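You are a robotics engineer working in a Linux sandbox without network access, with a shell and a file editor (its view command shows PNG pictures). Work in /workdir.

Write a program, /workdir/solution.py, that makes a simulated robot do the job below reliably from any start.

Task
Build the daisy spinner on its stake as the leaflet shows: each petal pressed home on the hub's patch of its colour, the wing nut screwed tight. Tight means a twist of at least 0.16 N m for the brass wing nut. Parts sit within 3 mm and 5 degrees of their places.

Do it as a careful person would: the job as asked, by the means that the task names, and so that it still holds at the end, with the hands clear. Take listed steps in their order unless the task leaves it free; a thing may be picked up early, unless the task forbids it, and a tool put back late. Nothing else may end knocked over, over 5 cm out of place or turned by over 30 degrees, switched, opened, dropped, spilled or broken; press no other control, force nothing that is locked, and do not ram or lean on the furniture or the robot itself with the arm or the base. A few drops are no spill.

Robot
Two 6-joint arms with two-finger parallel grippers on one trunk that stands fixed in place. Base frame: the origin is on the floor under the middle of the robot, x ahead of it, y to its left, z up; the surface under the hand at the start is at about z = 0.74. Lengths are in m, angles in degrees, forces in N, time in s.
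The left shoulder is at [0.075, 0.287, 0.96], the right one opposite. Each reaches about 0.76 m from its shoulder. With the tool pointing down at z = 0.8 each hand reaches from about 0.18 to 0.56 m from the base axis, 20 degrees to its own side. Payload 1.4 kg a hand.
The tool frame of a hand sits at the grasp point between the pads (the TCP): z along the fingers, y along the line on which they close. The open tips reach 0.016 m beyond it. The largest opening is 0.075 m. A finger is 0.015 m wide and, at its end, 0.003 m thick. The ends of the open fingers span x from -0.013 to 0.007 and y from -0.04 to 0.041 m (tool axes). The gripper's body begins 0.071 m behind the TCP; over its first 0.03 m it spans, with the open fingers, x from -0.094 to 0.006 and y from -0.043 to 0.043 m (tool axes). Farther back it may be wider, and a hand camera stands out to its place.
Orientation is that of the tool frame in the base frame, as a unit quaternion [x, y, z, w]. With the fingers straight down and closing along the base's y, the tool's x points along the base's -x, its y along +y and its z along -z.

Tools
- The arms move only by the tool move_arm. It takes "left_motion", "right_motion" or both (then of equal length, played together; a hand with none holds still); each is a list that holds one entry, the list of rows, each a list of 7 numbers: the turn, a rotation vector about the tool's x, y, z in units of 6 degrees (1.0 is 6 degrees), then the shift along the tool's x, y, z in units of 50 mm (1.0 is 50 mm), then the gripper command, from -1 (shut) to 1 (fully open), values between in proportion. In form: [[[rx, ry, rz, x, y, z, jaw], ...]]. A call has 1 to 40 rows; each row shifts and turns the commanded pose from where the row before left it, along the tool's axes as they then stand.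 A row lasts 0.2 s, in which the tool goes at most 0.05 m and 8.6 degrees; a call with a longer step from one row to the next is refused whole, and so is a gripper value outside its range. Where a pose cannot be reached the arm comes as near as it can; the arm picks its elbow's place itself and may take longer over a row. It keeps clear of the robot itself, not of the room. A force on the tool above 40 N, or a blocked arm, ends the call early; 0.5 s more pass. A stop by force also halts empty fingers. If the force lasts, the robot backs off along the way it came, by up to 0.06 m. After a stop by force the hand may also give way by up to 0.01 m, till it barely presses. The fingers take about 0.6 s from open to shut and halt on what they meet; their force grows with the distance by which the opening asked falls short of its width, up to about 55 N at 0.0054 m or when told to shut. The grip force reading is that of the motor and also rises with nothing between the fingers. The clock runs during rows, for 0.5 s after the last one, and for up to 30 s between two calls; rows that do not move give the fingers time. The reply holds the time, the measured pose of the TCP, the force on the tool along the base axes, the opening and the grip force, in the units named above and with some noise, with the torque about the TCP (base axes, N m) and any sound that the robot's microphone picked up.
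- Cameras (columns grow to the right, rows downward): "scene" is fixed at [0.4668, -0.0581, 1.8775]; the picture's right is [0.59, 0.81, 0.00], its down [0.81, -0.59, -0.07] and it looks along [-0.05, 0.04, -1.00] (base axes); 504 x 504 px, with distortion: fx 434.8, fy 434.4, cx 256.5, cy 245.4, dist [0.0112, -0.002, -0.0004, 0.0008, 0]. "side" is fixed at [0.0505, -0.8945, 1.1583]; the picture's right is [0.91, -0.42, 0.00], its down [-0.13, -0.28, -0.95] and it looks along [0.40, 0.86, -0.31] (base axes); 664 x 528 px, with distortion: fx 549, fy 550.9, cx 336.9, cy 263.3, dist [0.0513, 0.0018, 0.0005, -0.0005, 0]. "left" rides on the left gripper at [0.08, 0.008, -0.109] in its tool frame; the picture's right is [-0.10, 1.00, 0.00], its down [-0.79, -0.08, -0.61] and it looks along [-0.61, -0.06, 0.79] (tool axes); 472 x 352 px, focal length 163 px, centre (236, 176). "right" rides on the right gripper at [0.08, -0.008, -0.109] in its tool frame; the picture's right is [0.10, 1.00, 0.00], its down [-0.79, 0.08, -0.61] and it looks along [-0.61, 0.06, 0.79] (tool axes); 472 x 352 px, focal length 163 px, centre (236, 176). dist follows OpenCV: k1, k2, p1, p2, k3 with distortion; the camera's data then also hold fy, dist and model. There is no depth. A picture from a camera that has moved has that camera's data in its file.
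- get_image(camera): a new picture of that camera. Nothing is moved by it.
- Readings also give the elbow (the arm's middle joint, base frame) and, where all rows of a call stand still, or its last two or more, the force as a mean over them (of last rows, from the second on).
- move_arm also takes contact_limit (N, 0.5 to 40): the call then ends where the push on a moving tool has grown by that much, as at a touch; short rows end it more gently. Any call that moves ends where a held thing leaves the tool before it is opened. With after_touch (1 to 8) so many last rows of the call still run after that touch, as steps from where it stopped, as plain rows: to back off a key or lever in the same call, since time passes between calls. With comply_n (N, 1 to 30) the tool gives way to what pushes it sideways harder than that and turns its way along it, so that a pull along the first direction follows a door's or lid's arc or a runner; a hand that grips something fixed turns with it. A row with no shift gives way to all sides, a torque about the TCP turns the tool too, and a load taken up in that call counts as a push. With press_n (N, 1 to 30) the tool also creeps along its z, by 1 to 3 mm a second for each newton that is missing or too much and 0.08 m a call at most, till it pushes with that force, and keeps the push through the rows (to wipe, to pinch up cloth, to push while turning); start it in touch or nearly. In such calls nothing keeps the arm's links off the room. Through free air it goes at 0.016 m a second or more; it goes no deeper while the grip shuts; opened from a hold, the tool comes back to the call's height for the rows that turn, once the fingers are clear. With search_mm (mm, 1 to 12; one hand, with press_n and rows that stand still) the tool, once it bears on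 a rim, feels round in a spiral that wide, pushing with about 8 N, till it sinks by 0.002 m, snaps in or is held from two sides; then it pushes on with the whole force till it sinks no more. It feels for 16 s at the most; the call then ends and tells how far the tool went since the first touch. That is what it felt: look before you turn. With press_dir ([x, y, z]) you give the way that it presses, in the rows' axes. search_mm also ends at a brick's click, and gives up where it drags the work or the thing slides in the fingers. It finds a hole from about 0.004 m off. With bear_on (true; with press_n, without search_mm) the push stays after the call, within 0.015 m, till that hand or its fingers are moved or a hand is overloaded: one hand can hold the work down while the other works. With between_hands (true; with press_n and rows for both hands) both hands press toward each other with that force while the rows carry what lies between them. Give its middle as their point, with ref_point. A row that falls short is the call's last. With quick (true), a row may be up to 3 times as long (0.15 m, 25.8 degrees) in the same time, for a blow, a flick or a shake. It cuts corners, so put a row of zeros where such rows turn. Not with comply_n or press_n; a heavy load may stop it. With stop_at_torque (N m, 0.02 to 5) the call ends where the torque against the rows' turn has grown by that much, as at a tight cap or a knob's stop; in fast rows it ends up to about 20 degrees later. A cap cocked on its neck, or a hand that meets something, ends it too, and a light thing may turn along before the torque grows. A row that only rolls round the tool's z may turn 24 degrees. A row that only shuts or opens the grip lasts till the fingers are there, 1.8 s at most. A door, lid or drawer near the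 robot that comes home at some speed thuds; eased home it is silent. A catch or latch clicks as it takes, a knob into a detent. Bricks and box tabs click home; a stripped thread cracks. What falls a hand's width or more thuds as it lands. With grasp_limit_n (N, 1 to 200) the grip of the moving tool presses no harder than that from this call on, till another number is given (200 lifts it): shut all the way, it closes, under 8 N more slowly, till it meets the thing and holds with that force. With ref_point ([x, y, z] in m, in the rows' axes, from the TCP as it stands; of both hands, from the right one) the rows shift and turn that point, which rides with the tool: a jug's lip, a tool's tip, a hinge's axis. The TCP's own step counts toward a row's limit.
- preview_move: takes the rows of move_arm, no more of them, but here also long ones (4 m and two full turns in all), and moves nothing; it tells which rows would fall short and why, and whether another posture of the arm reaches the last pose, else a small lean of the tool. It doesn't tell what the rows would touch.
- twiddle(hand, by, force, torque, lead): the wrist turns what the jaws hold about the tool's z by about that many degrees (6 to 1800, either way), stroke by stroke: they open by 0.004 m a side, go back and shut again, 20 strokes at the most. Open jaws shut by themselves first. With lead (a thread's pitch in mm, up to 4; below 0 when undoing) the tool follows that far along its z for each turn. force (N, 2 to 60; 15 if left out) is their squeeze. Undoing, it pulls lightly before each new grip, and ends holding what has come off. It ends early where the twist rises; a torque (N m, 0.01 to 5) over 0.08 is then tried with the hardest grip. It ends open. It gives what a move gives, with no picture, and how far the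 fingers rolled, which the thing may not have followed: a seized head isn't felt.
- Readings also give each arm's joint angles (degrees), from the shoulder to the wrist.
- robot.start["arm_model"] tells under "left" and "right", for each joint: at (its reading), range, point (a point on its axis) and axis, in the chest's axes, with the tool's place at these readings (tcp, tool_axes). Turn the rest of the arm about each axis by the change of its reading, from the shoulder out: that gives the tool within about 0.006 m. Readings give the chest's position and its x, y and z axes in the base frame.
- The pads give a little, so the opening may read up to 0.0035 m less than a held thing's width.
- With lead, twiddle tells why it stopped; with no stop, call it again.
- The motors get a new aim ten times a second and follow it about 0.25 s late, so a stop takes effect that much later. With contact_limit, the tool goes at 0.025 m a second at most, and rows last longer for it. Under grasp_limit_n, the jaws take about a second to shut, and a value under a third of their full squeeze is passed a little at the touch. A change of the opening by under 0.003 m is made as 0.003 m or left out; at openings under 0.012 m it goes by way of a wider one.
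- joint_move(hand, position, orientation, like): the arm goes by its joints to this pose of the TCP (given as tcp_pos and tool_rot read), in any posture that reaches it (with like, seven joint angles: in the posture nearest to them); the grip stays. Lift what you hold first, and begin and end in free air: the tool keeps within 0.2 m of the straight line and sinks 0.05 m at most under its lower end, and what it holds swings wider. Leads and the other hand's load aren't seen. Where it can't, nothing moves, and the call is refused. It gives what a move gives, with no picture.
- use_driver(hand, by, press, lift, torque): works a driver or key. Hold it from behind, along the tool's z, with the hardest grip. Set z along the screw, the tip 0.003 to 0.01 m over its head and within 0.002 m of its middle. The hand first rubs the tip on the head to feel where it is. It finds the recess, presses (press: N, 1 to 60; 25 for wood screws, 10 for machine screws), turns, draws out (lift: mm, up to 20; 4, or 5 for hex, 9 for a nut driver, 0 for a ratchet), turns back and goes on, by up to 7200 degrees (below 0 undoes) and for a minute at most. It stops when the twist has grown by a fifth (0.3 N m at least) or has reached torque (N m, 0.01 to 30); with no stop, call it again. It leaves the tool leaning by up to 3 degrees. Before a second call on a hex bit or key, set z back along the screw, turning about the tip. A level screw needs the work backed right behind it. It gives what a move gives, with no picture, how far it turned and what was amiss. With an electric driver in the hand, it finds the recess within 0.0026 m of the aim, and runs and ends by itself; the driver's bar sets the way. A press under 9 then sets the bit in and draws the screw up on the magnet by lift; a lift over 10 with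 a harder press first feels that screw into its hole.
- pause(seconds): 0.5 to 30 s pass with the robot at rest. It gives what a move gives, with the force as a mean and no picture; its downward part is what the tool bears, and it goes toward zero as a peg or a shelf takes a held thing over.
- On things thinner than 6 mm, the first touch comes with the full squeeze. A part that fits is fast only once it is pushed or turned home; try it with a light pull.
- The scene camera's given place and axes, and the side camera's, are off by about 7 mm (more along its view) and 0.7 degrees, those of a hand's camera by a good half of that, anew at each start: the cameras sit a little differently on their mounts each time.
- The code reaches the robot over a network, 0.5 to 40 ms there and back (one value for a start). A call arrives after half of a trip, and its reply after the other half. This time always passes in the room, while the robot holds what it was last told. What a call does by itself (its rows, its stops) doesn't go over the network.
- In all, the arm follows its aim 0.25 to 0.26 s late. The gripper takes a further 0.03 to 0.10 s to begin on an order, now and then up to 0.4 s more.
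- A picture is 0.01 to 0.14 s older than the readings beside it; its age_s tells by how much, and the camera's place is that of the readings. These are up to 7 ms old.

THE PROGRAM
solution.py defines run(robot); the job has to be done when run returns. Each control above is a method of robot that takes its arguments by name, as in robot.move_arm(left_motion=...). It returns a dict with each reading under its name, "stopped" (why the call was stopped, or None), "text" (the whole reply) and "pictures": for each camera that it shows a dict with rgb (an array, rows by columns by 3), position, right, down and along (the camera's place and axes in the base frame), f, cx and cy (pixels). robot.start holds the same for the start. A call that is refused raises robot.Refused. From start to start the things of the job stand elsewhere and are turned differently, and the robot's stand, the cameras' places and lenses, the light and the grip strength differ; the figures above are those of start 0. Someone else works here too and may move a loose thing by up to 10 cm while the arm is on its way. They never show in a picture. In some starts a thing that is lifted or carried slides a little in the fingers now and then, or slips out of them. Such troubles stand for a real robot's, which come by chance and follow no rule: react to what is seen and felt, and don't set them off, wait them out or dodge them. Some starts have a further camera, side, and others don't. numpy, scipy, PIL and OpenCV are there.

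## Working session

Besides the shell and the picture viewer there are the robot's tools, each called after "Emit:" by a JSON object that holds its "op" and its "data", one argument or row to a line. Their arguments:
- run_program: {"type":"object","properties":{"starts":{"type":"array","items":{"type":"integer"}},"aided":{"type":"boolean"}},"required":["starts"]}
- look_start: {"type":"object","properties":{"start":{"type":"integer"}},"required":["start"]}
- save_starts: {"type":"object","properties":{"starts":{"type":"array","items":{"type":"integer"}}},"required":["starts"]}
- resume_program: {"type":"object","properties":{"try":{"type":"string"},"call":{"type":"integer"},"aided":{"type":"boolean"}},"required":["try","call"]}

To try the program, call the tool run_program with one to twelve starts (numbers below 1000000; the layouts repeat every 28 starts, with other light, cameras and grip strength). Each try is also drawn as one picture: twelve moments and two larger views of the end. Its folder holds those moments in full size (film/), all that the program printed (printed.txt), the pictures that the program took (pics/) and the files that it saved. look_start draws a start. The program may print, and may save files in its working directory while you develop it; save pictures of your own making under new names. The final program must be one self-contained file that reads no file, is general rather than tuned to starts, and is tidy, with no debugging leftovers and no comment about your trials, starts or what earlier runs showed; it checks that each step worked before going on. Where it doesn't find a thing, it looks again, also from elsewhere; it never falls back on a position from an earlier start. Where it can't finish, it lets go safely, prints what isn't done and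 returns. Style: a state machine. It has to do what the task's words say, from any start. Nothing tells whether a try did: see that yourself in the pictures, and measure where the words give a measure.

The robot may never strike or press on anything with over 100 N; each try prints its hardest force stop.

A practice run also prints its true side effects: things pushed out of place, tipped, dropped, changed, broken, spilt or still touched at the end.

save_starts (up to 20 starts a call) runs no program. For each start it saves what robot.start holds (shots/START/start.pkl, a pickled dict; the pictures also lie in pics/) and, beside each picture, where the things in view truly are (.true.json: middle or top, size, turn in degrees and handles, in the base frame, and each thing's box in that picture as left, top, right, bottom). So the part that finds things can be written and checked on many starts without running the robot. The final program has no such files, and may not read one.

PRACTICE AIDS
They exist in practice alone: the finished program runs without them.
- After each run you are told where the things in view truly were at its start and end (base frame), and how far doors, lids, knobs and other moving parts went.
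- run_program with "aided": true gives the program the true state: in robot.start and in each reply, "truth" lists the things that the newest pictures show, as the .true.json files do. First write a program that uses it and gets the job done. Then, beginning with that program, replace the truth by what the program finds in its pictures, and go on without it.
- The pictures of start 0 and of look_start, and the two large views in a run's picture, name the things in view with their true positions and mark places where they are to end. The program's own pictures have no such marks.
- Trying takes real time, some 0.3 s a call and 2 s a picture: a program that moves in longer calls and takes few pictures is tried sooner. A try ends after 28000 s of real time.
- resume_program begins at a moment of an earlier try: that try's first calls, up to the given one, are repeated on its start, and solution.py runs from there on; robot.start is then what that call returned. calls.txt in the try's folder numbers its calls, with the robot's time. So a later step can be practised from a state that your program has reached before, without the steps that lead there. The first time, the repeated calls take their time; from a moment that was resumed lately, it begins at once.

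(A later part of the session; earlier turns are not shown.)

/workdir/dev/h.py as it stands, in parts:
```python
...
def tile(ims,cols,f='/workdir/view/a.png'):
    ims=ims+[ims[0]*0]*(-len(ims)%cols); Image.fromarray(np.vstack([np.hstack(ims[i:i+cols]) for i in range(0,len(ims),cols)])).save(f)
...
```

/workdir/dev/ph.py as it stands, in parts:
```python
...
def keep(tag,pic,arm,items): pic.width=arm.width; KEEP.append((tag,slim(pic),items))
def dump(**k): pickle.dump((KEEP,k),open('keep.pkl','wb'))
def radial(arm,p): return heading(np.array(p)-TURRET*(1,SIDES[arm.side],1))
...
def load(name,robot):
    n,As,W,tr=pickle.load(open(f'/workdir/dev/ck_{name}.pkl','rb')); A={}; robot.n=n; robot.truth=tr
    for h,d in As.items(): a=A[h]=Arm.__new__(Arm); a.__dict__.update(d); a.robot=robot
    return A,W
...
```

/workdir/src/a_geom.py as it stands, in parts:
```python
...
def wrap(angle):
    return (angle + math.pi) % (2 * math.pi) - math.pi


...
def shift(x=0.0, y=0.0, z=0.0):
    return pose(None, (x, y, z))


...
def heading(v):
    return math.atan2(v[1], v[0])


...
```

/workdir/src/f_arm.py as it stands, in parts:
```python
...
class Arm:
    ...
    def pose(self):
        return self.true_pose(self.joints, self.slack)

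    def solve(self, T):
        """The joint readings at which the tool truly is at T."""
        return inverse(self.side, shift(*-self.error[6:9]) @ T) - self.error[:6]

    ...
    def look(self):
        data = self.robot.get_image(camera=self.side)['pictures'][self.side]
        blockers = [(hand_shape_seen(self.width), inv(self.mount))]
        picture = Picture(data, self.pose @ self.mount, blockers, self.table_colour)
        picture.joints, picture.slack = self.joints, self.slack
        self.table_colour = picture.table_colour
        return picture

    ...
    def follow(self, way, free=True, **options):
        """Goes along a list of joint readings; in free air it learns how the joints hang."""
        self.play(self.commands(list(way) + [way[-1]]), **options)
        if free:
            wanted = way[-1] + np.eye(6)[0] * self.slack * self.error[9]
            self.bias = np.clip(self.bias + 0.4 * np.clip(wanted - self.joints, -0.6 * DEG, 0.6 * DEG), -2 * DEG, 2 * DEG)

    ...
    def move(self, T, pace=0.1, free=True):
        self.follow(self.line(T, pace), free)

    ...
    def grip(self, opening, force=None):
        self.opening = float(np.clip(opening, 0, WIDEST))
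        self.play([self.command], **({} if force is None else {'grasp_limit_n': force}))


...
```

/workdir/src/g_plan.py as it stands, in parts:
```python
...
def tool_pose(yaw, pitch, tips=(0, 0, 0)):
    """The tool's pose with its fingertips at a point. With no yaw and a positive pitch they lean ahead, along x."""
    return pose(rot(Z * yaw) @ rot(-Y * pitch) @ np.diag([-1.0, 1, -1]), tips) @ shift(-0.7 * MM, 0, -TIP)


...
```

```bash
cd /workdir && grep -v '^     n' runs/028_start1/printed.txt | head -70; ls runs/028_start1
```

```text
   seen gap [ 0.49 -0.5  22.61]
0 0 100..-110 d -2.2 w 15.8 15.8 wings 28 z 83.0 [-4.82 -2.83  0.91]
TRUTH  [([0.471, 0.051, 0.835], 28.0, 0), ([0.354, 0.051, 0.788], -90.0, 0), ([0.471, 0.051, 0.808], 55.0, 2), ([0.471, 0.05, 0.788], 70.0, 2)] F [-2.3  1.3 -0.5] M [-0.02  0.    0.03]
   seen gap [ 0.21 -0.64 21.83]
1 0 80..-110 d -0.3 w 15.1 15.1 wings -161 z 82.3 [-3.31 -2.7   2.77]
TRUTH  [([0.472, 0.05, 0.834], -162.0, 0), ([0.354, 0.05, 0.788], -90.0, 0), ([0.472, 0.05, 0.808], 55.0, 2), ([0.472, 0.05, 0.788], 69.0, 2)] F [-1.9  0.8  0.4] M [0.   0.1  0.02]
   seen gap [ 0.85 -0.22 20.86]
2 0 70..-110 d 0.1 w 15.1 15.1 wings 19 z 81.7 [-3.81 -2.28  1.95]
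TRUTH  [([0.472, 0.05, 0.834], 18.0, 0), ([0.355, 0.05, 0.788], -90.0, 0), ([0.472, 0.05, 0.808], 55.0, 2), ([0.472, 0.05, 0.788], 69.0, 2)] F [-2.2  0.9  0.4] M [-0.03 -0.03  0.05]
   seen gap [ 0.85 -0.17 20.13]
3 0 70..-110 d -0.4 w 15.1 15.1 wings -161 z 81.1 [-3.99 -2.28  2.64]
TRUTH  [([0.473, 0.05, 0.833], -161.0, 0), ([0.355, 0.05, 0.788], -90.0, 0), ([0.473, 0.05, 0.808], 55.0, 2), ([0.473, 0.05, 0.788], 69.0, 2)] F [-1.9  2.4  0.3] M [ 0.01 -0.03  0.03]
   seen gap [ 1.11 -0.25 19.71]
4 0 70..-110 d -0.2 w 15.1 15.1 wings 19 z 80.4 [-3.88 -1.7   1.99]
TRUTH  [([0.473, 0.05, 0.833], 19.0, 0), ([0.356, 0.05, 0.788], -90.0, 0), ([0.473, 0.05, 0.808], 55.0, 3), ([0.473, 0.05, 0.788], 69.0, 3)] F [-2.6  0.9  0.5] M [-0.03  0.04  0.01]
   seen gap [ 1.28 -0.34 19.1 ]
5 0 70..-110 d -0.1 w 15.1 15.1 wings -161 z 79.8 [-4.31 -2.12  2.03]
TRUTH  [([0.474, 0.05, 0.833], -162.0, 0), ([0.356, 0.05, 0.788], -90.0, 0), ([0.474, 0.05, 0.808], 55.0, 2), ([0.474, 0.05, 0.788], 69.0, 3)] F [-3.   0.7 -0.1] M [ 0.   -0.01  0.04]
   seen gap [ 1.15 -0.17 18.62]
6 0 70..-110 d -0.5 w 15.1 15.1 wings 18 z 79.2 [-3.34 -1.96  2.33]
TRUTH  [([0.474, 0.05, 0.832], 18.0, 0), ([0.357, 0.05, 0.788], -90.0, 0), ([0.474, 0.05, 0.808], 55.0, 2), ([0.474, 0.05, 0.788], 69.0, 3)] F [-2.7  1.   0. ] M [ 0.02 -0.02  0.06]
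   seen gap [ 1.22 -0.04 17.95]
7 0 70..-110 d -0.8 w 15.1 15.1 wings -162 z 78.6 [-3.23 -2.05  2.41]
TRUTH  [([0.474, 0.05, 0.832], -162.0, 0), ([0.357, 0.05, 0.788], -90.0, 0), ([0.474, 0.05, 0.808], 55.0, 2), ([0.474, 0.05, 0.788], 69.0, 3)] F [ 0.1  0.9 -0.5] M [0.04 0.12 0.02]
   seen gap [ 0.95 -0.42 17.78]
8 0 69..-110 d 0.2 w 15.1 15.1 wings 19 z 77.9 [-3.73 -2.19  1.73]
TRUTH  [([0.474, 0.05, 0.831], 18.0, 0), ([0.357, 0.05, 0.788], -90.0, 0), ([0.474, 0.05, 0.808], 55.0, 2), ([0.474, 0.05, 0.788], 69.0, 3)] F [-1.5  1.4 -0.3] M [-0.01  0.03  0.08]
   seen gap [ 1.68 -0.04 16.76]
9 0 70..-110 d -0.8 w 15.1 15.1 wings -162 z 77.3 [-3.25 -2.05  1.73]
TRUTH  [([0.475, 0.05, 0.831], -162.0, 0), ([0.357, 0.05, 0.788], -90.0, 0), ([0.475, 0.05, 0.808], 55.0, 2), ([0.475, 0.05, 0.788], 69.0, 3)] F [-2.   1.7 -0.3] M [-0.01 -0.02  0.05]
   seen gap [ 1.03 -0.55 16.57]
CHECKPOINT nut10 028_start1 339
10 0 70..-110 d -0.3 w 15.1 15.1 wings 19 z 76.7 [-1.95 -0.24  1.83]
TRUTH  [([0.475, 0.05, 0.83], 18.0, 0), ([0.357, 0.05, 0.788], -90.0, 0), ([0.475, 0.05, 0.808], 54.0, 2), ([0.475, 0.05, 0.788], 69.0, 3)] F [-1.4  1.1  0.1] M [-0.03  0.08  0.06]
   seen gap [ 0.87 -0.3  16.15]
CHECKPOINT nut11 028_start1 359
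TRUTH lag [([0.475, 0.051, 0.83], -116.0, 1), ([0.358, 0.051, 0.788], -90.0, 1), ([0.475, 0.051, 0.809], 54.0, 3), ([0.475, 0.05, 0.788], 68.0, 3)] F [-1.5  0.8  1.7] M [0.   0.1  0.31]
calls.txt
film
film.png
keep.pkl
pics
printed.txt
solution.py
```

```bash
cd /workdir && cat > solution.py <<'EOF'
exec(open('/workdir/dev/ph2.py').read())
def run(robot):
    robot=Spy(robot); A,W=load('nut11',robot); a=A[W['side']]; c=W['c']; z=W['z']; P=W['P']; wings=W['wings']; rad=radial(a,c)
    def T_(tag=''):
        p=a.look(); t=robot.truth; print('    ',tag,[(t[n]['centre'],t[n]['yaw'],t[n]['tilt']) for n in ('brass wing nut','spinner stake') if n in t],t['daisy centre']['yaw'],t['spinner hub']['yaw']); return p
    try:
        def at(y,p,dz=0): return tool_pose(y,P,p+(z+0.007+dz)*Z)
        y0=wings+90*DEG; y0=rad+wrap(2*(y0-rad-60*DEG))/2+60*DEG; print(np.degrees([y0-rad,W['y0']-rad]))
        a.follow([a.solve(at(y,c)) for y in np.linspace(W['y0'],y0,14)[1:]]); a.move(at(y0,c),0.03)
        a.grip(0,40); print(a.width)
        a.follow([a.solve(at(y,c,-0.0015)) for y in np.linspace(y0,y0-100*DEG,18)[1:]],free=False); T_()
        for k in range(1,26):
            y=y0-(100+4*k)*DEG
            a.follow([a.solve(at(y,c,-0.0015))]*2,free=False)
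            lag=wrap(heading(-a.pose[:3,0])-y); print('n',robot.n,'y %.0f lag %.2f'%(np.degrees(y-y0),np.degrees(lag)),'M',a.moment,'F',a.force,'w %.1f'%(a.width*1000),end=''); T_()
            if a.moment[2]>1.5: break
    except Exception:
        import traceback; traceback.print_exc(); print(robot.last['text']); T_('end')
    dump()
EOF
```

```text
(no output)
```

Emit:
{"op": "resume_program", "data": {
  "try": "028_start1",
  "call": 359,
  "aided": true
}}

```text
start 1: the program ran to its end; ended at 549 s after 2 calls; force stops 0; side effects: none; picture: runs/029_start1/film.png
truly, at the start (base frame, m): spinner hub middle [0.305, 0.17, 0.752], turned -129.0 degrees; daisy centre middle [0.557, -0.079, 0.748], turned 40.0 degrees; red petal middle [0.498, -0.153, 0.749], turned -162.0 degrees; orange petal middle [0.428, 0.317, 0.771], turned 30.0 degrees; yellow petal middle [0.267, -0.277, 0.748], turned -82.0 degrees; green petal middle [0.224, 0.346, 0.748], turned 52.0 degrees; blue petal middle [0.381, -0.054, 0.748], turned 83.0 degrees; purple petal middle [0.427, 0.143, 0.748], turned -10.0 degrees; brass wing nut middle [0.28, -0.118, 0.748], turned -73.0 degrees; spinner stake middle [0.358, 0.05, 0.787], turned -90.0 degrees; right petal rack middle [0.427, -0.229, 0.754], turned -99.0 degrees; left petal rack middle [0.365, 0.309, 0.754], turned 90.0 degrees; daisy spinner leaflet middle [0.724, 0.12, 0.873], turned -93.0 degrees
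truly, at the end (base frame, m): spinner hub middle [0.475, 0.05, 0.788], turned 69.0 degrees; daisy centre middle [0.475, 0.05, 0.808], turned 54.0 degrees; red petal middle [0.498, -0.153, 0.749], turned -162.0 degrees; orange petal middle [0.426, 0.11, 0.792], turned 71.0 degrees; yellow petal middle [0.267, -0.277, 0.748], turned -82.0 degrees; green petal middle [0.224, 0.346, 0.748], turned 52.0 degrees; blue petal middle [0.381, -0.054, 0.748], turned 83.0 degrees; purple petal middle [0.427, 0.143, 0.748], turned -10.0 degrees; brass wing nut middle [0.475, 0.05, 0.83], turned 18.0 degrees; spinner stake middle [0.357, 0.05, 0.787], turned -90.0 degrees; daisy spinner leaflet middle [0.724, 0.12, 0.873], turned -93.0 degrees; right petal rack middle [0.427, -0.229, 0.754], turned -99.0 degrees; left petal rack middle [0.364, 0.309, 0.754], turned 89.0 degrees
[138.84  69.58]
Traceback (most recent call last):
  File "solution.py", line 9, in run
    a.follow([a.solve(at(y,c)) for y in np.linspace(W['y0'],y0,14)[1:]]); a.move(at(y0,c),0.03)
                                                                          ~~~~~~^^^^^^^^^^^^^^^
  File "/workdir/src/f_arm.py", line 158, in move
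    self.follow(self.line(T, pace), free)
                ~~~~~~~~~^^^^^^^^^
  File "/workdir/src/f_arm.py", line 154, in line
    raise Setback(f'the {self.side} arm cannot reach along that line')
x.Setback: the left arm cannot reach along that line
time_s: 548.9
left_tcp_pos: [0.4796, 0.0273, 0.8363]
left_tool_rot: [-0.666, 0.738, 0.08, 0.078]
left_wrist_force: [-2.5, 2.2, 0.1]
left_moment: [-0.04, -0.13, 0.01]
left_gripper_width: 0.0601
left_grip_force: 0.1
left_joint angles: [32.3, 63.3, 0.0, 39.7, 83.5, 101.1, 117.0]
left_elbow: [0.276, 0.163, 1.0781]
right_tcp_pos: [0.2069, -0.5454, 0.9679]
right_tool_rot: [0.502, 0.865, 0.004, -0.016]
right_wrist_force: [-0.2, 1.1, -0.5]
right_moment: [0.02, -0.01, 0.03]
right_gripper_width: 0.0684
right_grip_force: 0.0
right_joint angles: [-59.0, 14.4, 0.0, 91.4, 76.0, 90.4, 1.2]
right_elbow: [0.1042, -0.373, 1.216]
left joints allow a turn about the tool's z of: [0.0, 0.0]
chest position: [0.0001, 0.0, 0.9598]
chest axes: [[1.0, 0.0, 0.0], [0.0, 1.0, 0.0], [0.0, 0.0, 1.0]]
     end [([0.475, 0.05, 0.83], 18.0, 0), ([0.357, 0.05, 0.787], -90.0, 0)] 54.0 69.0
```

```bash
cd /workdir && cat > solution.py <<'EOF'
exec(open('/workdir/dev/ph2.py').read())
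def run(robot):
    robot=Spy(robot); A,W=load('nut11',robot); a=A[W['side']]; c=W['c']; z=W['z']; P=W['P']; wings=W['wings']; rad=radial(a,c)
    def T_(tag=''):
        p=a.look(); t=robot.truth; print('    ',tag,[(t[n]['centre'],t[n]['yaw'],t[n]['tilt']) for n in ('brass wing nut','spinner stake') if n in t],t['daisy centre']['yaw'],t['spinner hub']['yaw']); return p
    try:
        def at(y,p,dz=0): return tool_pose(y,P,p+(z+0.007+dz)*Z)
        y0=W['y0']; a.grip(0,25)
        a.follow([a.solve(at(y,c,-0.0015)) for y in np.linspace(y0,y0-100*DEG,18)[1:]],free=False); T_(); a.grip(0.06)
        y1=rad+38.84*DEG
        a.follow([a.solve(at(y,c)) for y in np.linspace(y0-100*DEG,y1,14)[1:]]); a.move(at(y1,c),0.03); y0=y1
        a.grip(0,40); print(a.width); T_()
        for k in range(1,30):
            y=y0-(4*k)*DEG
            a.follow([a.solve(at(y,c,-0.0015))]*2,free=False)
            lag=wrap(heading(-a.pose[:3,0])-y); print('n',robot.n,'y %.0f lag %.2f'%(np.degrees(y-y0),np.degrees(lag)),'M',a.moment,'F',a.force,'w %.1f'%(a.width*1000),end=''); T_()
            if a.moment[2]>1.5: break
    except Exception:
        import traceback; traceback.print_exc(); print(robot.last['text']); T_('end')
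    dump()
EOF
```

```text
(no output)
```

Emit:
{"op": "resume_program", "data": {
  "try": "028_start1",
  "call": 359,
  "aided": true
}}

```text
start 1: the program ran to its end; ended at 580 s after 40 calls; force stops 0; side effects: ds nut is still touched; picture: runs/030_start1/film.png
truly, at the start (base frame, m): spinner hub middle [0.305, 0.17, 0.752], turned -129.0 degrees; daisy centre middle [0.557, -0.079, 0.748], turned 40.0 degrees; red petal middle [0.498, -0.153, 0.749], turned -162.0 degrees; orange petal middle [0.428, 0.317, 0.771], turned 30.0 degrees; yellow petal middle [0.267, -0.277, 0.748], turned -82.0 degrees; green petal middle [0.224, 0.346, 0.748], turned 52.0 degrees; blue petal middle [0.381, -0.054, 0.748], turned 83.0 degrees; purple petal middle [0.427, 0.143, 0.748], turned -10.0 degrees; brass wing nut middle [0.28, -0.118, 0.748], turned -73.0 degrees; spinner stake middle [0.358, 0.05, 0.787], turned -90.0 degrees; right petal rack middle [0.427, -0.229, 0.754], turned -99.0 degrees; left petal rack middle [0.365, 0.309, 0.754], turned 90.0 degrees; daisy spinner leaflet middle [0.724, 0.12, 0.873], turned -93.0 degrees
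truly, at the end (base frame, m): spinner hub middle [0.476, 0.053, 0.789], turned 68.0 degrees; daisy centre middle [0.476, 0.055, 0.809], turned 54.0 degrees; red petal middle [0.498, -0.153, 0.749], turned -162.0 degrees; orange petal middle [0.427, 0.114, 0.788], turned 71.0 degrees; yellow petal middle [0.267, -0.277, 0.748], turned -82.0 degrees; green petal middle [0.224, 0.346, 0.748], turned 52.0 degrees; blue petal middle [0.381, -0.054, 0.748], turned 83.0 degrees; purple petal middle [0.427, 0.143, 0.748], turned -10.0 degrees; brass wing nut middle [0.476, 0.057, 0.831], turned -114.0 degrees; spinner stake middle [0.358, 0.053, 0.789], turned -90.0 degrees; daisy spinner leaflet middle [0.724, 0.12, 0.873], turned -93.0 degrees; left petal rack middle [0.364, 0.309, 0.754], turned 89.0 degrees; right petal rack middle [0.427, -0.229, 0.754], turned -99.0 degrees
, 0.83], -121.0, 0), ([0.358, 0.05, 0.788], -90.0, 0)] 54.0 68.0
n 390 y -48 lag 2.31 M [-0.1   0.04  0.28] F [-0.29 -0.31 -0.03] w 44.3      [([0.475, 0.05, 0.83], -121.0, 0), ([0.358, 0.05, 0.788], -90.0, 0)] 54.0 68.0
n 392 y -52 lag 1.81 M [-0.06  0.04  0.23] F [-0.64 -0.22  0.04] w 43.9      [([0.475, 0.05, 0.83], -121.0, 1), ([0.358, 0.051, 0.788], -90.0, 1)] 54.0 68.0
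n 394 y -56 lag 0.74 M [-0.06  0.01  0.02] F [-1.4   0.02  0.25] w 43.2      [([0.475, 0.052, 0.83], -121.0, 1), ([0.358, 0.051, 0.788], -90.0, 1)] 54.0 69.0
n 396 y -60 lag 0.36 M [-0.04  0.03 -0.03] F [-1.41  0.16  0.04] w 42.5      [([0.475, 0.052, 0.83], -121.0, 1), ([0.358, 0.051, 0.788], -90.0, 1)] 54.0 69.0
   ! 398 stopped in row 3 (left hand): the held thing left the tool; the commanded pose is now the measured one
Traceback (most recent call last):
  File "solution.py", line 15, in run
    a.follow([a.solve(at(y,c,-0.0015))]*2,free=False)
    ~~~~~~~~^^^^^^^^^^^^^^^^^^^^^^^^^^^^^^^^^^^^^^^^^
  File "/workdir/src/f_arm.py", line 142, in follow
    self.play(self.commands(list(way) + [way[-1]]), **options)
    ~~~~~~~~~^^^^^^^^^^^^^^^^^^^^^^^^^^^^^^^^^^^^^^^^^^^^^^^^^
  File "/workdir/src/f_arm.py", line 122, in play
    raise Setback(f"the {self.side} arm was stopped: {reply['stopped'] or 'out of reach'}")
x.Setback: the left arm was stopped: stopped in row 3 (left hand): the held thing left the tool; the commanded pose is now the measured one
time_s: 579.9
left_tcp_pos: [0.4725, 0.0476, 0.8399]
left_tool_rot: [0.449, 0.869, -0.102, 0.18]
left_wrist_force: [-3.0, 0.3, 0.0]
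left_mean force: [-1.96, -0.09, 0.21]
left_moment: [0.03, -0.13, -0.12]
left_gripper_width: 0.0266
left_grip_force: 29.3
left_joint angles: [29.8, 41.1, 0.0, 81.2, 36.2, 79.3, -22.8]
left_elbow: [0.2279, 0.2038, 1.1591]
right_tcp_pos: [0.2071, -0.5454, 0.9678]
right_tool_rot: [0.502, 0.865, 0.004, -0.016]
right_wrist_force: [0.0, -0.6, 0.3]
right_mean force: [-0.01, 0.01, 0.03]
right_moment: [0.01, 0.04, 0.0]
right_gripper_width: 0.0684
right_grip_force: 0.2
right_joint angles: [-59.1, 14.4, 0.0, 91.4, 76.0, 90.4, 1.3]
right_elbow: [0.104, -0.3729, 1.216]
left joints allow a turn about the tool's z of: [90.0, -140.0]
chest position: [0.0001, 0.0, 0.9598]
chest axes: [[1.0, 0.0, 0.0], [0.0, 1.0, 0.0], [0.0, 0.0, 1.0]]
stopped in row 3 (left hand): the held thing left the tool; the commanded pose is now the measured one
     end [([0.476, 0.057, 0.831], -114.0, 5), ([0.358, 0.053, 0.789], -90.0, 5)] 54.0 68.0
```

```bash
cd /workdir && head -20 runs/030_start1/printed.txt
```

```text
      [([0.475, 0.05, 0.83], -81.0, 0), ([0.358, 0.05, 0.788], -90.0, 0)] 54.0 68.0
0.0446
      [([0.475, 0.05, 0.83], -81.0, 0), ([0.358, 0.05, 0.788], -90.0, 0)] 54.0 68.0
n 368 y -4 lag 0.27 M [ 0.06 -0.01  0.04] F [ 1.   -1.25  1.11] w 44.6      [([0.475, 0.05, 0.83], -85.0, 0), ([0.358, 0.05, 0.788], -90.0, 0)] 54.0 68.0
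n 370 y -8 lag 0.23 M [0.04 0.   0.01] F [ 1.21 -1.59  0.48] w 44.6      [([0.475, 0.05, 0.83], -89.0, 0), ([0.358, 0.05, 0.788], -90.0, 0)] 54.0 68.0
n 372 y -12 lag 0.34 M [0.04 0.04 0.06] F [ 1.16 -1.45  0.58] w 44.6      [([0.475, 0.05, 0.83], -93.0, 0), ([0.358, 0.05, 0.788], -90.0, 0)] 54.0 68.0
n 374 y -16 lag 0.51 M [ 0.06 -0.01  0.05] F [ 0.93 -1.36  1.37] w 44.6      [([0.475, 0.05, 0.83], -97.0, 0), ([0.358, 0.05, 0.788], -90.0, 0)] 54.0 68.0
n 376 y -20 lag 1.09 M [ 0.03 -0.01  0.12] F [ 1.38 -1.28  0.28] w 44.6      [([0.475, 0.05, 0.83], -100.0, 0), ([0.358, 0.05, 0.788], -90.0, 0)] 54.0 68.0
n 378 y -24 lag 1.12 M [0.09 0.02 0.12] F [-0.11 -0.8   3.06] w 44.6      [([0.475, 0.05, 0.83], -104.0, 0), ([0.358, 0.05, 0.788], -90.0, 0)] 54.0 68.0
n 380 y -28 lag 1.44 M [-0.04 -0.05  0.17] F [ 0.55 -1.12  0.41] w 44.6      [([0.475, 0.05, 0.83], -107.0, 0), ([0.358, 0.05, 0.788], -90.0, 0)] 54.0 68.0
n 382 y -32 lag 1.80 M [-0.04  0.03  0.25] F [ 0.15 -1.01 -0.25] w 44.6      [([0.475, 0.05, 0.83], -111.0, 0), ([0.358, 0.05, 0.788], -90.0, 0)] 54.0 68.0
n 384 y -36 lag 2.15 M [-0.04 -0.02  0.25] F [-1.78  0.58  0.01] w 44.6      [([0.475, 0.05, 0.83], -115.0, 0), ([0.358, 0.05, 0.788], -90.0, 0)] 54.0 68.0
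n 386 y -40 lag 2.08 M [-0.02  0.    0.25] F [-0.1  -0.72 -1.2 ] w 44.6      [([0.475, 0.05, 0.83], -119.0, 0), ([0.358, 0.05, 0.788], -90.0, 0)] 54.0 68.0
n 388 y -44 lag 2.34 M [ 0.04 -0.01  0.31] F [-1.29  0.01  0.49] w 44.6      [([0.475, 0.05, 0.83], -121.0, 0), ([0.358, 0.05, 0.788], -90.0, 0)] 54.0 68.0
n 390 y -48 lag 2.31 M [-0.1   0.04  0.28] F [-0.29 -0.31 -0.03] w 44.3      [([0.475, 0.05, 0.83], -121.0, 0), ([0.358, 0.05, 0.788], -90.0, 0)] 54.0 68.0
n 392 y -52 lag 1.81 M [-0.06  0.04  0.23] F [-0.64 -0.22  0.04] w 43.9      [([0.475, 0.05, 0.83], -121.0, 1), ([0.358, 0.051, 0.788], -90.0, 1)] 54.0 68.0
n 394 y -56 lag 0.74 M [-0.06  0.01  0.02] F [-1.4   0.02  0.25] w 43.2      [([0.475, 0.052, 0.83], -121.0, 1), ([0.358, 0.051, 0.788], -90.0, 1)] 54.0 69.0
n 396 y -60 lag 0.36 M [-0.04  0.03 -0.03] F [-1.41  0.16  0.04] w 42.5      [([0.475, 0.052, 0.83], -121.0, 1), ([0.358, 0.051, 0.788], -90.0, 1)] 54.0 69.0
   ! 398 stopped in row 3 (left hand): the held thing left the tool; the commanded pose is now the measured one
Traceback (most recent call last):
```

```bash
cd /workdir && cat > solution.py <<'EOF'
exec(open('/workdir/dev/ph2.py').read())
def run(robot):
    robot=Spy(robot); A,W=load('nut11',robot); a=A[W['side']]; c=W['c']; z=W['z']; P=W['P']; wings=W['wings']; rad=radial(a,c)
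    def T_(tag=''):
        p=a.look(); t=robot.truth; print('    ',tag,[(t[n]['centre'],t[n]['yaw'],t[n]['tilt']) for n in ('brass wing nut',) if n in t],t['daisy centre']['yaw'],t['spinner hub']['yaw']); return p
    try:
        def at(y,p,dz=0): return tool_pose(y,P,p+(z+0.007+dz)*Z)
        y0=W['y0']; a.grip(0,40)
        try: a.follow([a.solve(at(y,c,-0.0015)) for y in np.linspace(y0,y0-178*DEG,31)[1:]],free=False,stop_at_torque=0.15)
        except Setback as e: print(e)
        now=heading(-a.pose[:3,0]); print('turned',np.degrees(wrap(now-y0)),a.moment); T_(); a.grip(0.06); T_()
        y1=rad+wrap(2*(robot.truth['brass wing nut']['yaw']*DEG-rad-40*DEG))/2+40*DEG; print(np.degrees(y1-rad))
        a.follow([a.solve(at(y,c)) for y in np.linspace(now,y1,24)[1:]]); a.move(at(y1,c),0.03); y0=y1
        a.grip(0,200); print(a.width,a.reply['left_grip_force']); T_()
        for k in range(1,30):
            y=y0-(4*k)*DEG
            a.follow([a.solve(at(y,c,-0.0015))]*2,free=False)
            lag=wrap(heading(-a.pose[:3,0])-y); print('y %.0f lag %.2f'%(np.degrees(y-y0),np.degrees(lag)),'M',a.moment,'F',a.force,'w %.1f'%(a.width*1000),end=''); T_()
            if a.moment[2]>1.2: break
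        print(robot.last['text']); a.grip(0.06); a.move(shift(z=0.03)@a.pose); T_('end')
    except Exception:
        import traceback; traceback.print_exc(); T_('end')
    dump()
EOF
```

```text
(no output)
```

Emit:
{"op": "resume_program", "data": {
  "try": "028_start1",
  "call": 359,
  "aided": true
}}

```text
start 1: the program ran to its end; ended at 580 s after 38 calls; force stops 0; side effects: none; picture: runs/031_start1/film.png
truly, at the start (base frame, m): spinner hub middle [0.305, 0.17, 0.752], turned -129.0 degrees; daisy centre middle [0.557, -0.079, 0.748], turned 40.0 degrees; red petal middle [0.498, -0.153, 0.749], turned -162.0 degrees; orange petal middle [0.428, 0.317, 0.771], turned 30.0 degrees; yellow petal middle [0.267, -0.277, 0.748], turned -82.0 degrees; green petal middle [0.224, 0.346, 0.748], turned 52.0 degrees; blue petal middle [0.381, -0.054, 0.748], turned 83.0 degrees; purple petal middle [0.427, 0.143, 0.748], turned -10.0 degrees; brass wing nut middle [0.28, -0.118, 0.748], turned -73.0 degrees; spinner stake middle [0.358, 0.05, 0.787], turned -90.0 degrees; right petal rack middle [0.427, -0.229, 0.754], turned -99.0 degrees; left petal rack middle [0.365, 0.309, 0.754], turned 90.0 degrees; daisy spinner leaflet middle [0.724, 0.12, 0.873], turned -93.0 degrees
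truly, at the end (base frame, m): spinner hub middle [0.475, 0.05, 0.788], turned 69.0 degrees; daisy centre middle [0.475, 0.05, 0.808], turned 55.0 degrees; red petal middle [0.498, -0.153, 0.749], turned -162.0 degrees; orange petal middle [0.426, 0.11, 0.792], turned 71.0 degrees; yellow petal middle [0.267, -0.277, 0.748], turned -82.0 degrees; green petal middle [0.224, 0.346, 0.748], turned 52.0 degrees; blue petal middle [0.381, -0.054, 0.748], turned 83.0 degrees; purple petal middle [0.427, 0.143, 0.748], turned -10.0 degrees; brass wing nut middle [0.475, 0.05, 0.83], turned -121.0 degrees; spinner stake middle [0.357, 0.05, 0.787], turned -90.0 degrees; daisy spinner leaflet middle [0.724, 0.12, 0.873], turned -93.0 degrees; left petal rack middle [0.364, 0.309, 0.754], turned 89.0 degrees; right petal rack middle [0.427, -0.229, 0.754], turned -99.0 degrees
the left arm was stopped: stopped in row 22 (left hand): the torque grew by the amount asked; the commanded pose is now the measured one
turned -122.70758609497658 [ 0.02 -0.03 -0.18]
      [([0.476, 0.05, 0.83], -106.0, 0)] 55.0 69.0
      [([0.475, 0.05, 0.83], -106.0, 0)] 55.0 69.0
104.88220666504328
0.0158 53.9
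      [([0.475, 0.049, 0.83], -106.0, 0)] 55.0 69.0
y -4 lag 1.21 M [-0.01  0.17  0.22] F [ 1.68 -1.9   0.61] w 15.8      [([0.475, 0.05, 0.83], -108.0, 0)] 54.0 68.0
y -8 lag 1.24 M [-0.02  0.05  0.12] F [ 2.05 -1.9   0.24] w 15.8      [([0.475, 0.05, 0.83], -108.0, 0)] 54.0 68.0
y -12 lag 1.09 M [-0.02  0.12  0.06] F [ 1.85 -0.94  0.37] w 15.5      [([0.475, 0.05, 0.83], -108.0, 0)] 54.0 68.0
y -16 lag 0.76 M [0.01 0.19 0.01] F [ 3.01 -0.96  0.34] w 15.1      [([0.475, 0.05, 0.83], -108.0, 0)] 54.0 68.0
y -20 lag 0.45 M [-0.01  0.04 -0.04] F [ 1.85 -0.8   0.5 ] w 15.1      [([0.475, 0.049, 0.83], -108.0, 0)] 54.0 68.0
y -24 lag 1.33 M [-0.01  0.    0.16] F [ 1.08 -0.47  0.1 ] w 14.8      [([0.475, 0.049, 0.83], -108.0, 0)] 54.0 68.0
y -28 lag 1.61 M [-0.03  0.1   0.23] F [ 1.7  -1.31 -0.04] w 14.8      [([0.474, 0.05, 0.83], -112.0, 0)] 54.0 68.0
y -32 lag 2.00 M [0.04 0.04 0.2 ] F [ 1.16 -1.46  0.09] w 14.8      [([0.475, 0.05, 0.83], -115.0, 0)] 54.0 68.0
y -36 lag 2.21 M [-0.03 -0.02  0.26] F [ 0.61 -0.94  0.15] w 14.8      [([0.475, 0.05, 0.83], -118.0, 0)] 54.0 68.0
y -40 lag 2.63 M [-0.05 -0.02  0.44] F [ 1.   -0.96  0.02] w 14.8      [([0.475, 0.049, 0.83], -121.0, 0)] 54.0 68.0
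y -44 lag 4.31 M [ 0.02 -0.2   0.64] F [-0.41 -1.43  0.41] w 15.1      [([0.475, 0.05, 0.83], -122.0, 0)] 54.0 68.0
y -48 lag 6.74 M [-0.02 -0.15  1.  ] F [-0.02 -1.98  1.24] w 15.5      [([0.476, 0.05, 0.83], -122.0, 1)] 54.0 68.0
y -52 lag 9.61 M [-0.01 -0.35  1.49] F [-1.73 -2.34  0.23] w 15.5      [([0.476, 0.05, 0.83], -122.0, 1)] 54.0 68.0
taken
     end [([0.475, 0.05, 0.83], -121.0, 0)] 55.0 69.0
```

```bash
cd /workdir && head -45 runs/031_start1/printed.txt | cut -c1-220
```

```text
the left arm was stopped: stopped in row 22 (left hand): the torque grew by the amount asked; the commanded pose is now the measured one
turned -122.70758609497658 [ 0.02 -0.03 -0.18]
      [([0.476, 0.05, 0.83], -106.0, 0)] 55.0 69.0
      [([0.475, 0.05, 0.83], -106.0, 0)] 55.0 69.0
104.88220666504328
0.0158 53.9
      [([0.475, 0.049, 0.83], -106.0, 0)] 55.0 69.0
y -4 lag 1.21 M [-0.01  0.17  0.22] F [ 1.68 -1.9   0.61] w 15.8      [([0.475, 0.05, 0.83], -108.0, 0)] 54.0 68.0
y -8 lag 1.24 M [-0.02  0.05  0.12] F [ 2.05 -1.9   0.24] w 15.8      [([0.475, 0.05, 0.83], -108.0, 0)] 54.0 68.0
y -12 lag 1.09 M [-0.02  0.12  0.06] F [ 1.85 -0.94  0.37] w 15.5      [([0.475, 0.05, 0.83], -108.0, 0)] 54.0 68.0
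y -16 lag 0.76 M [0.01 0.19 0.01] F [ 3.01 -0.96  0.34] w 15.1      [([0.475, 0.05, 0.83], -108.0, 0)] 54.0 68.0
y -20 lag 0.45 M [-0.01  0.04 -0.04] F [ 1.85 -0.8   0.5 ] w 15.1      [([0.475, 0.049, 0.83], -108.0, 0)] 54.0 68.0
y -24 lag 1.33 M [-0.01  0.    0.16] F [ 1.08 -0.47  0.1 ] w 14.8      [([0.475, 0.049, 0.83], -108.0, 0)] 54.0 68.0
y -28 lag 1.61 M [-0.03  0.1   0.23] F [ 1.7  -1.31 -0.04] w 14.8      [([0.474, 0.05, 0.83], -112.0, 0)] 54.0 68.0
y -32 lag 2.00 M [0.04 0.04 0.2 ] F [ 1.16 -1.46  0.09] w 14.8      [([0.475, 0.05, 0.83], -115.0, 0)] 54.0 68.0
y -36 lag 2.21 M [-0.03 -0.02  0.26] F [ 0.61 -0.94  0.15] w 14.8      [([0.475, 0.05, 0.83], -118.0, 0)] 54.0 68.0
y -40 lag 2.63 M [-0.05 -0.02  0.44] F [ 1.   -0.96  0.02] w 14.8      [([0.475, 0.049, 0.83], -121.0, 0)] 54.0 68.0
y -44 lag 4.31 M [ 0.02 -0.2   0.64] F [-0.41 -1.43  0.41] w 15.1      [([0.475, 0.05, 0.83], -122.0, 0)] 54.0 68.0
y -48 lag 6.74 M [-0.02 -0.15  1.  ] F [-0.02 -1.98  1.24] w 15.5      [([0.476, 0.05, 0.83], -122.0, 1)] 54.0 68.0
y -52 lag 9.61 M [-0.01 -0.35  1.49] F [-1.73 -2.34  0.23] w 15.5      [([0.476, 0.05, 0.83], -122.0, 1)] 54.0 68.0
taken
     end [([0.475, 0.05, 0.83], -121.0, 0)] 55.0 69.0
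```

```bash
cd /workdir
python3 dev/t_plan2.py "[(0,'nut'),(2,'orange'),(4,'orange'),(9,'orange'),(14,'orange'),(15,'orange'),(18,'orange'),(5,'nut'),(8,'nut'),(8,'red'),(9,'red'),(10,'red'),(23,'red'),(11,'yellow'),(12,'purple'),(13,'centre'),(19,'centre'),(24,'hub'),(27,'blue')]"
```

```text
0 nut [0.469, 0.051, 0.748] 112.0 90 [0.74, 0.757] takes [np.int64(0), np.int64(0)] bare [np.int64(5), np.int64(3)]
2 orange [0.573, 0.092, 0.748] 158.0 13 [0.722, 0.774] takes [np.int64(0), np.int64(0)] bare [np.int64(15), np.int64(6)]
4 orange [0.729, -0.022, 0.748] 137.0 13 [0.722, 0.774] takes [np.int64(0), np.int64(0)] bare [np.int64(0), np.int64(0)]
9 orange [0.688, 0.379, 0.748] -180.0 13 [0.722, 0.774] takes [np.int64(0), np.int64(0)] bare [np.int64(0), np.int64(0)]
14 orange [0.684, 0.106, 0.748] 165.0 13 [0.722, 0.774] takes [np.int64(0), np.int64(0)] bare [np.int64(0), np.int64(0)]
15 orange [0.693, 0.04, 0.748] 1.0 13 [0.722, 0.774] takes [np.int64(0), np.int64(0)] bare [np.int64(0), np.int64(0)]
18 orange [0.558, 0.326, 0.756] -145.0 69 [0.698, 0.813] takes [np.int64(0), np.int64(0)] bare [np.int64(0), np.int64(0)]
5 nut [0.558, 0.155, 0.748] -81.0 90 [0.74, 0.757] takes [np.int64(0), np.int64(0)] bare [np.int64(4), np.int64(0)]
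8 nut [0.668, 0.125, 0.748] -47.0 90 [0.74, 0.757] takes [np.int64(0), np.int64(0)] bare [np.int64(0), np.int64(0)]
8 red [0.394, -0.033, 0.748] 176.0 13 [0.73, 0.766] takes [np.int64(0), np.int64(0)] bare [np.int64(49), np.int64(75)]
9 red [0.638, -0.017, 0.748] -122.0 22 [0.727, 0.77] takes [np.int64(0), np.int64(0)] bare [np.int64(0), np.int64(0)]
10 red [0.593, 0.005, 0.748] -96.0 13 [0.73, 0.766] takes [np.int64(0), np.int64(0)] bare [np.int64(0), np.int64(0)]
23 red [0.549, -0.188, 0.756] -79.0 51 [0.722, 0.79] takes [np.int64(0), np.int64(0)] bare [np.int64(0), np.int64(0)]
11 yellow [0.238, -0.153, 0.749] -47.0 50 [0.695, 0.803] takes [np.int64(0), np.int64(0)] bare [np.int64(28), np.int64(25)]
12 purple [0.633, 0.128, 0.749] -1.0 18 [0.723, 0.776] takes [np.int64(0), np.int64(0)] bare [np.int64(20), np.int64(0)]
13 centre [0.247, -0.085, 0.748] 26.0 0 [0.74, 0.756] takes [np.int64(2), np.int64(2)] bare [np.int64(47), np.int64(54)]
19 centre [0.437, -0.062, 0.748] 155.0 0 [0.74, 0.756] takes [np.int64(0), np.int64(0)] bare [np.int64(26), np.int64(47)]
24 hub [0.208, 0.193, 0.752] 86.0 0 [0.74, 0.764] takes [np.int64(0), np.int64(0)] bare [np.int64(19), np.int64(18)]
27 blue [0.651, -0.107, 0.748] -1.0 13 [0.722, 0.774] takes [np.int64(0), np.int64(0)] bare [np.int64(0), np.int64(2)]
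```

View /workdir/view/a.png

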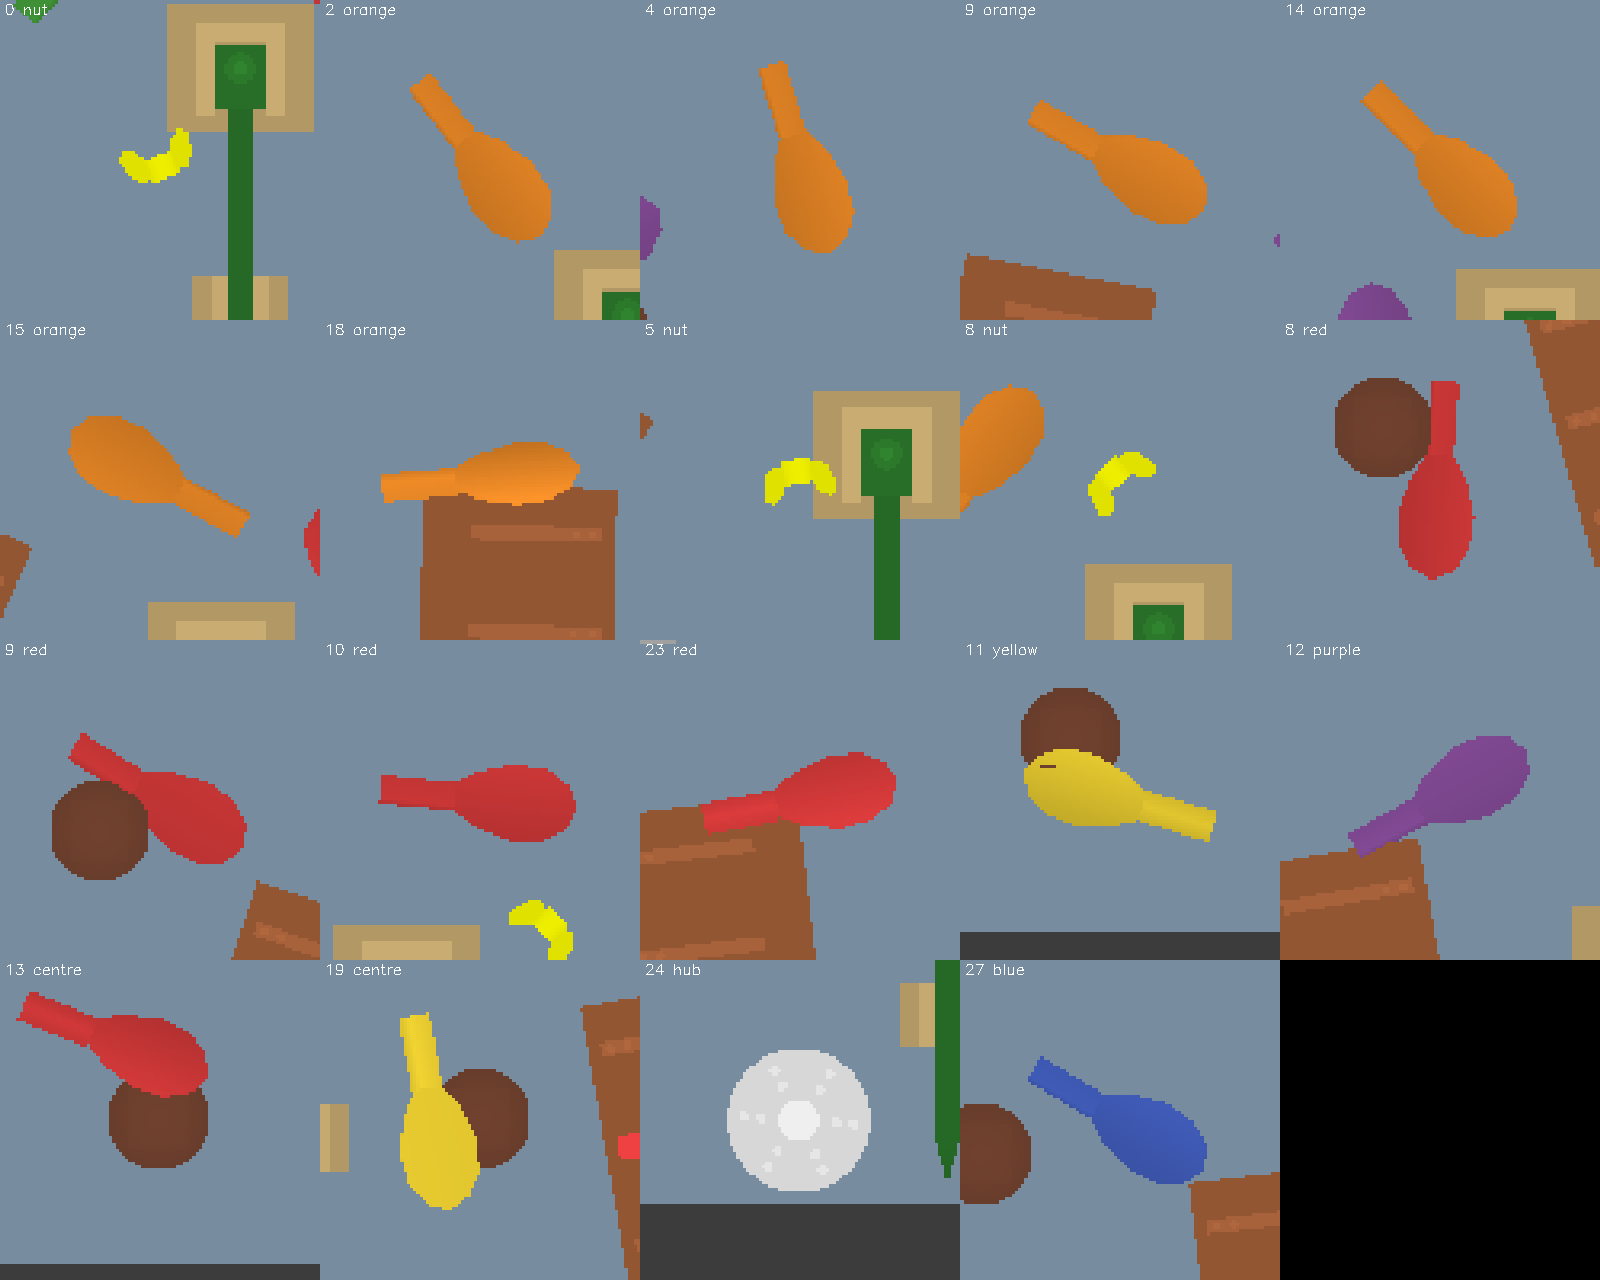

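```bash
cd /workdir && cat > dev/t3.py <<'EOF'
exec(open('/workdir/dev/ph.py').read())
ims=[]
for k in (1,3,12,19):
    K,X_=pickle.load(open(f'runs/010_start{k}/keep.pkl','rb')); print(k,[t for t,_,_ in K],X_.keys())
    for i in (0,1):
        im=np.clip(K[i][1]['rgb'],0,255).astype(np.uint8); o=np.zeros((504,504,3),np.uint8); o[:im.shape[0],:im.shape[1]]=im; ims.append(o)
tile(ims[0::2]+ims[1::2],4)
EOF
python3 dev/t3.py; cat runs/010_start1/solution.py
```

```text
1 ['stake', 'stake', 'stake', 'stake', 'stake', 'stake', 'stake', 'spinner hub', 'spinner hub', 'orange petal', 'orange petal', 'green petal', 'green petal', 'purple petal', 'purple petal', 'left petal rack', 'left petal rack', 'stake', 'stake', 'stake', 'stake', 'stake', 'stake', 'stake', 'daisy centre', 'daisy centre', 'red petal', 'red petal', 'yellow petal', 'yellow petal', 'blue petal', 'blue petal', 'brass wing nut', 'brass wing nut', 'right petal rack', 'right petal rack'] dict_keys(['scene', 'truth', 'left', 'right'])
3 ['stake', 'stake', 'stake', 'stake', 'stake', 'stake', 'stake', 'spinner hub', 'spinner hub', 'daisy centre', 'daisy centre', 'orange petal', 'orange petal', 'yellow petal', 'yellow petal', 'green petal', 'green petal', 'purple petal', 'purple petal', 'brass wing nut', 'brass wing nut', 'left petal rack', 'left petal rack', 'stake', 'stake', 'stake', 'stake', 'stake', 'stake', 'stake', 'spinner hub', 'spinner hub', 'red petal', 'red petal', 'yellow petal', 'yellow petal', 'blue petal', 'blue petal', 'right petal rack', 'right petal rack'] dict_keys(['scene', 'truth', 'left', 'right'])
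12 ['stake', 'stake', 'stake', 'stake', 'stake', 'stake', 'stake', 'spinner hub', 'spinner hub', 'orange petal', 'orange petal', 'left petal rack', 'left petal rack', 'stake', 'stake', 'stake', 'stake', 'stake', 'stake', 'stake', 'daisy centre', 'daisy centre', 'yellow petal', 'yellow petal', 'green petal', 'green petal', 'blue petal', 'blue petal', 'brass wing nut', 'brass wing nut', 'right petal rack', 'right petal rack'] dict_keys(['scene', 'truth', 'left', 'right'])
19 ['stake', 'stake', 'stake', 'stake', 'stake', 'stake', 'stake', 'spinner hub', 'spinner hub', 'orange petal', 'orange petal', 'green petal', 'green petal', 'purple petal', 'purple petal', 'left petal rack', 'left petal rack', 'stake', 'stake', 'stake', 'stake', 'stake', 'stake', 'stake', 'daisy centre', 'daisy centre', 'red petal', 'red petal', 'yellow petal', 'yellow petal', 'blue petal', 'blue petal', 'right petal rack', 'right petal rack'] dict_keys(['scene', 'truth', 'left', 'right'])
exec(open('/workdir/dev/ph.py').read())
def run(robot):
    robot=Spy(robot); A={h:Arm(robot,h) for h in SIDES}; out={}
    try:
        for a in A.values(): a.find_mount()
        for a in A.values(): park(a,0)
        sc=robot.get_image(camera='scene'); tr=dict(robot.truth); out['scene']=sc['pictures']['scene']; out['truth']=tr
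        S=stake_truth(tr['spinner stake'])
        for h,a in A.items():
            k=SIDES[h]; swing(a,down(-k*20*DEG,0,(0.33,k*0.2,0.95))); calibrate(a,S,False)
            for name,t in tr.items():
                p=np.array(t['centre']); D=np.linalg.norm((p-TURRET*(1,k,1))[:2])
                if 'leaflet' in name or 'pot' in name or 'stake' in name or D>0.56 or (p[1]*k<-0.03): continue
                for yaw,pitch,d in ((-60,0,0.2),(50,15,0.185)):
                    for extra in (0,12,-12,25):
                        R=pose(rot(Z*radial(a,p))@rot(-Y*extra*DEG))@down(yaw*DEG,pitch*DEG); T=gaze(R,p,d)
                        if room(a.solve(T))<0 or room(a.solve(shift(z=0.06)@T))<0: continue
                        if not swing(a,shift(z=0.06)@T): continue
                        if swing(a,T): keep(name,a.look(),a,[])
                        swing(a,shift(z=0.06)@T); break
            out[h]=dict(error=a.error,mount=a.mount,last=len(KEEP)); swing(a,down(-k*20*DEG,0,(0.33,k*0.2,0.95))); swing(a,down(k*60*DEG,0,(0.2,k*0.55,0.97)))
        a=A['left']
        for yaw in (0,90):
          for z in (0.76,0.80,0.85,0.9):
            lo,hi=0.12,0.36
            for i in range(6):
                m=(lo+hi)/2; q=inverse('left',down((yaw-30)*DEG,0,(m,0.1,z))); ok=room(q)>0 and a.allowed(a.arc(inverse('left',down(-30*DEG,0,(0.33,0.1,0.95))))+a.arc(q,inverse('left',down(-30*DEG,0,(0.33,0.1,0.95)))))
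                lo,hi=(lo,m) if ok else (m,hi)
            print('limit',yaw-30,z,round(hi,3),end='; ')
    except Exception:
        import traceback; traceback.print_exc()
    dump(**out)
```

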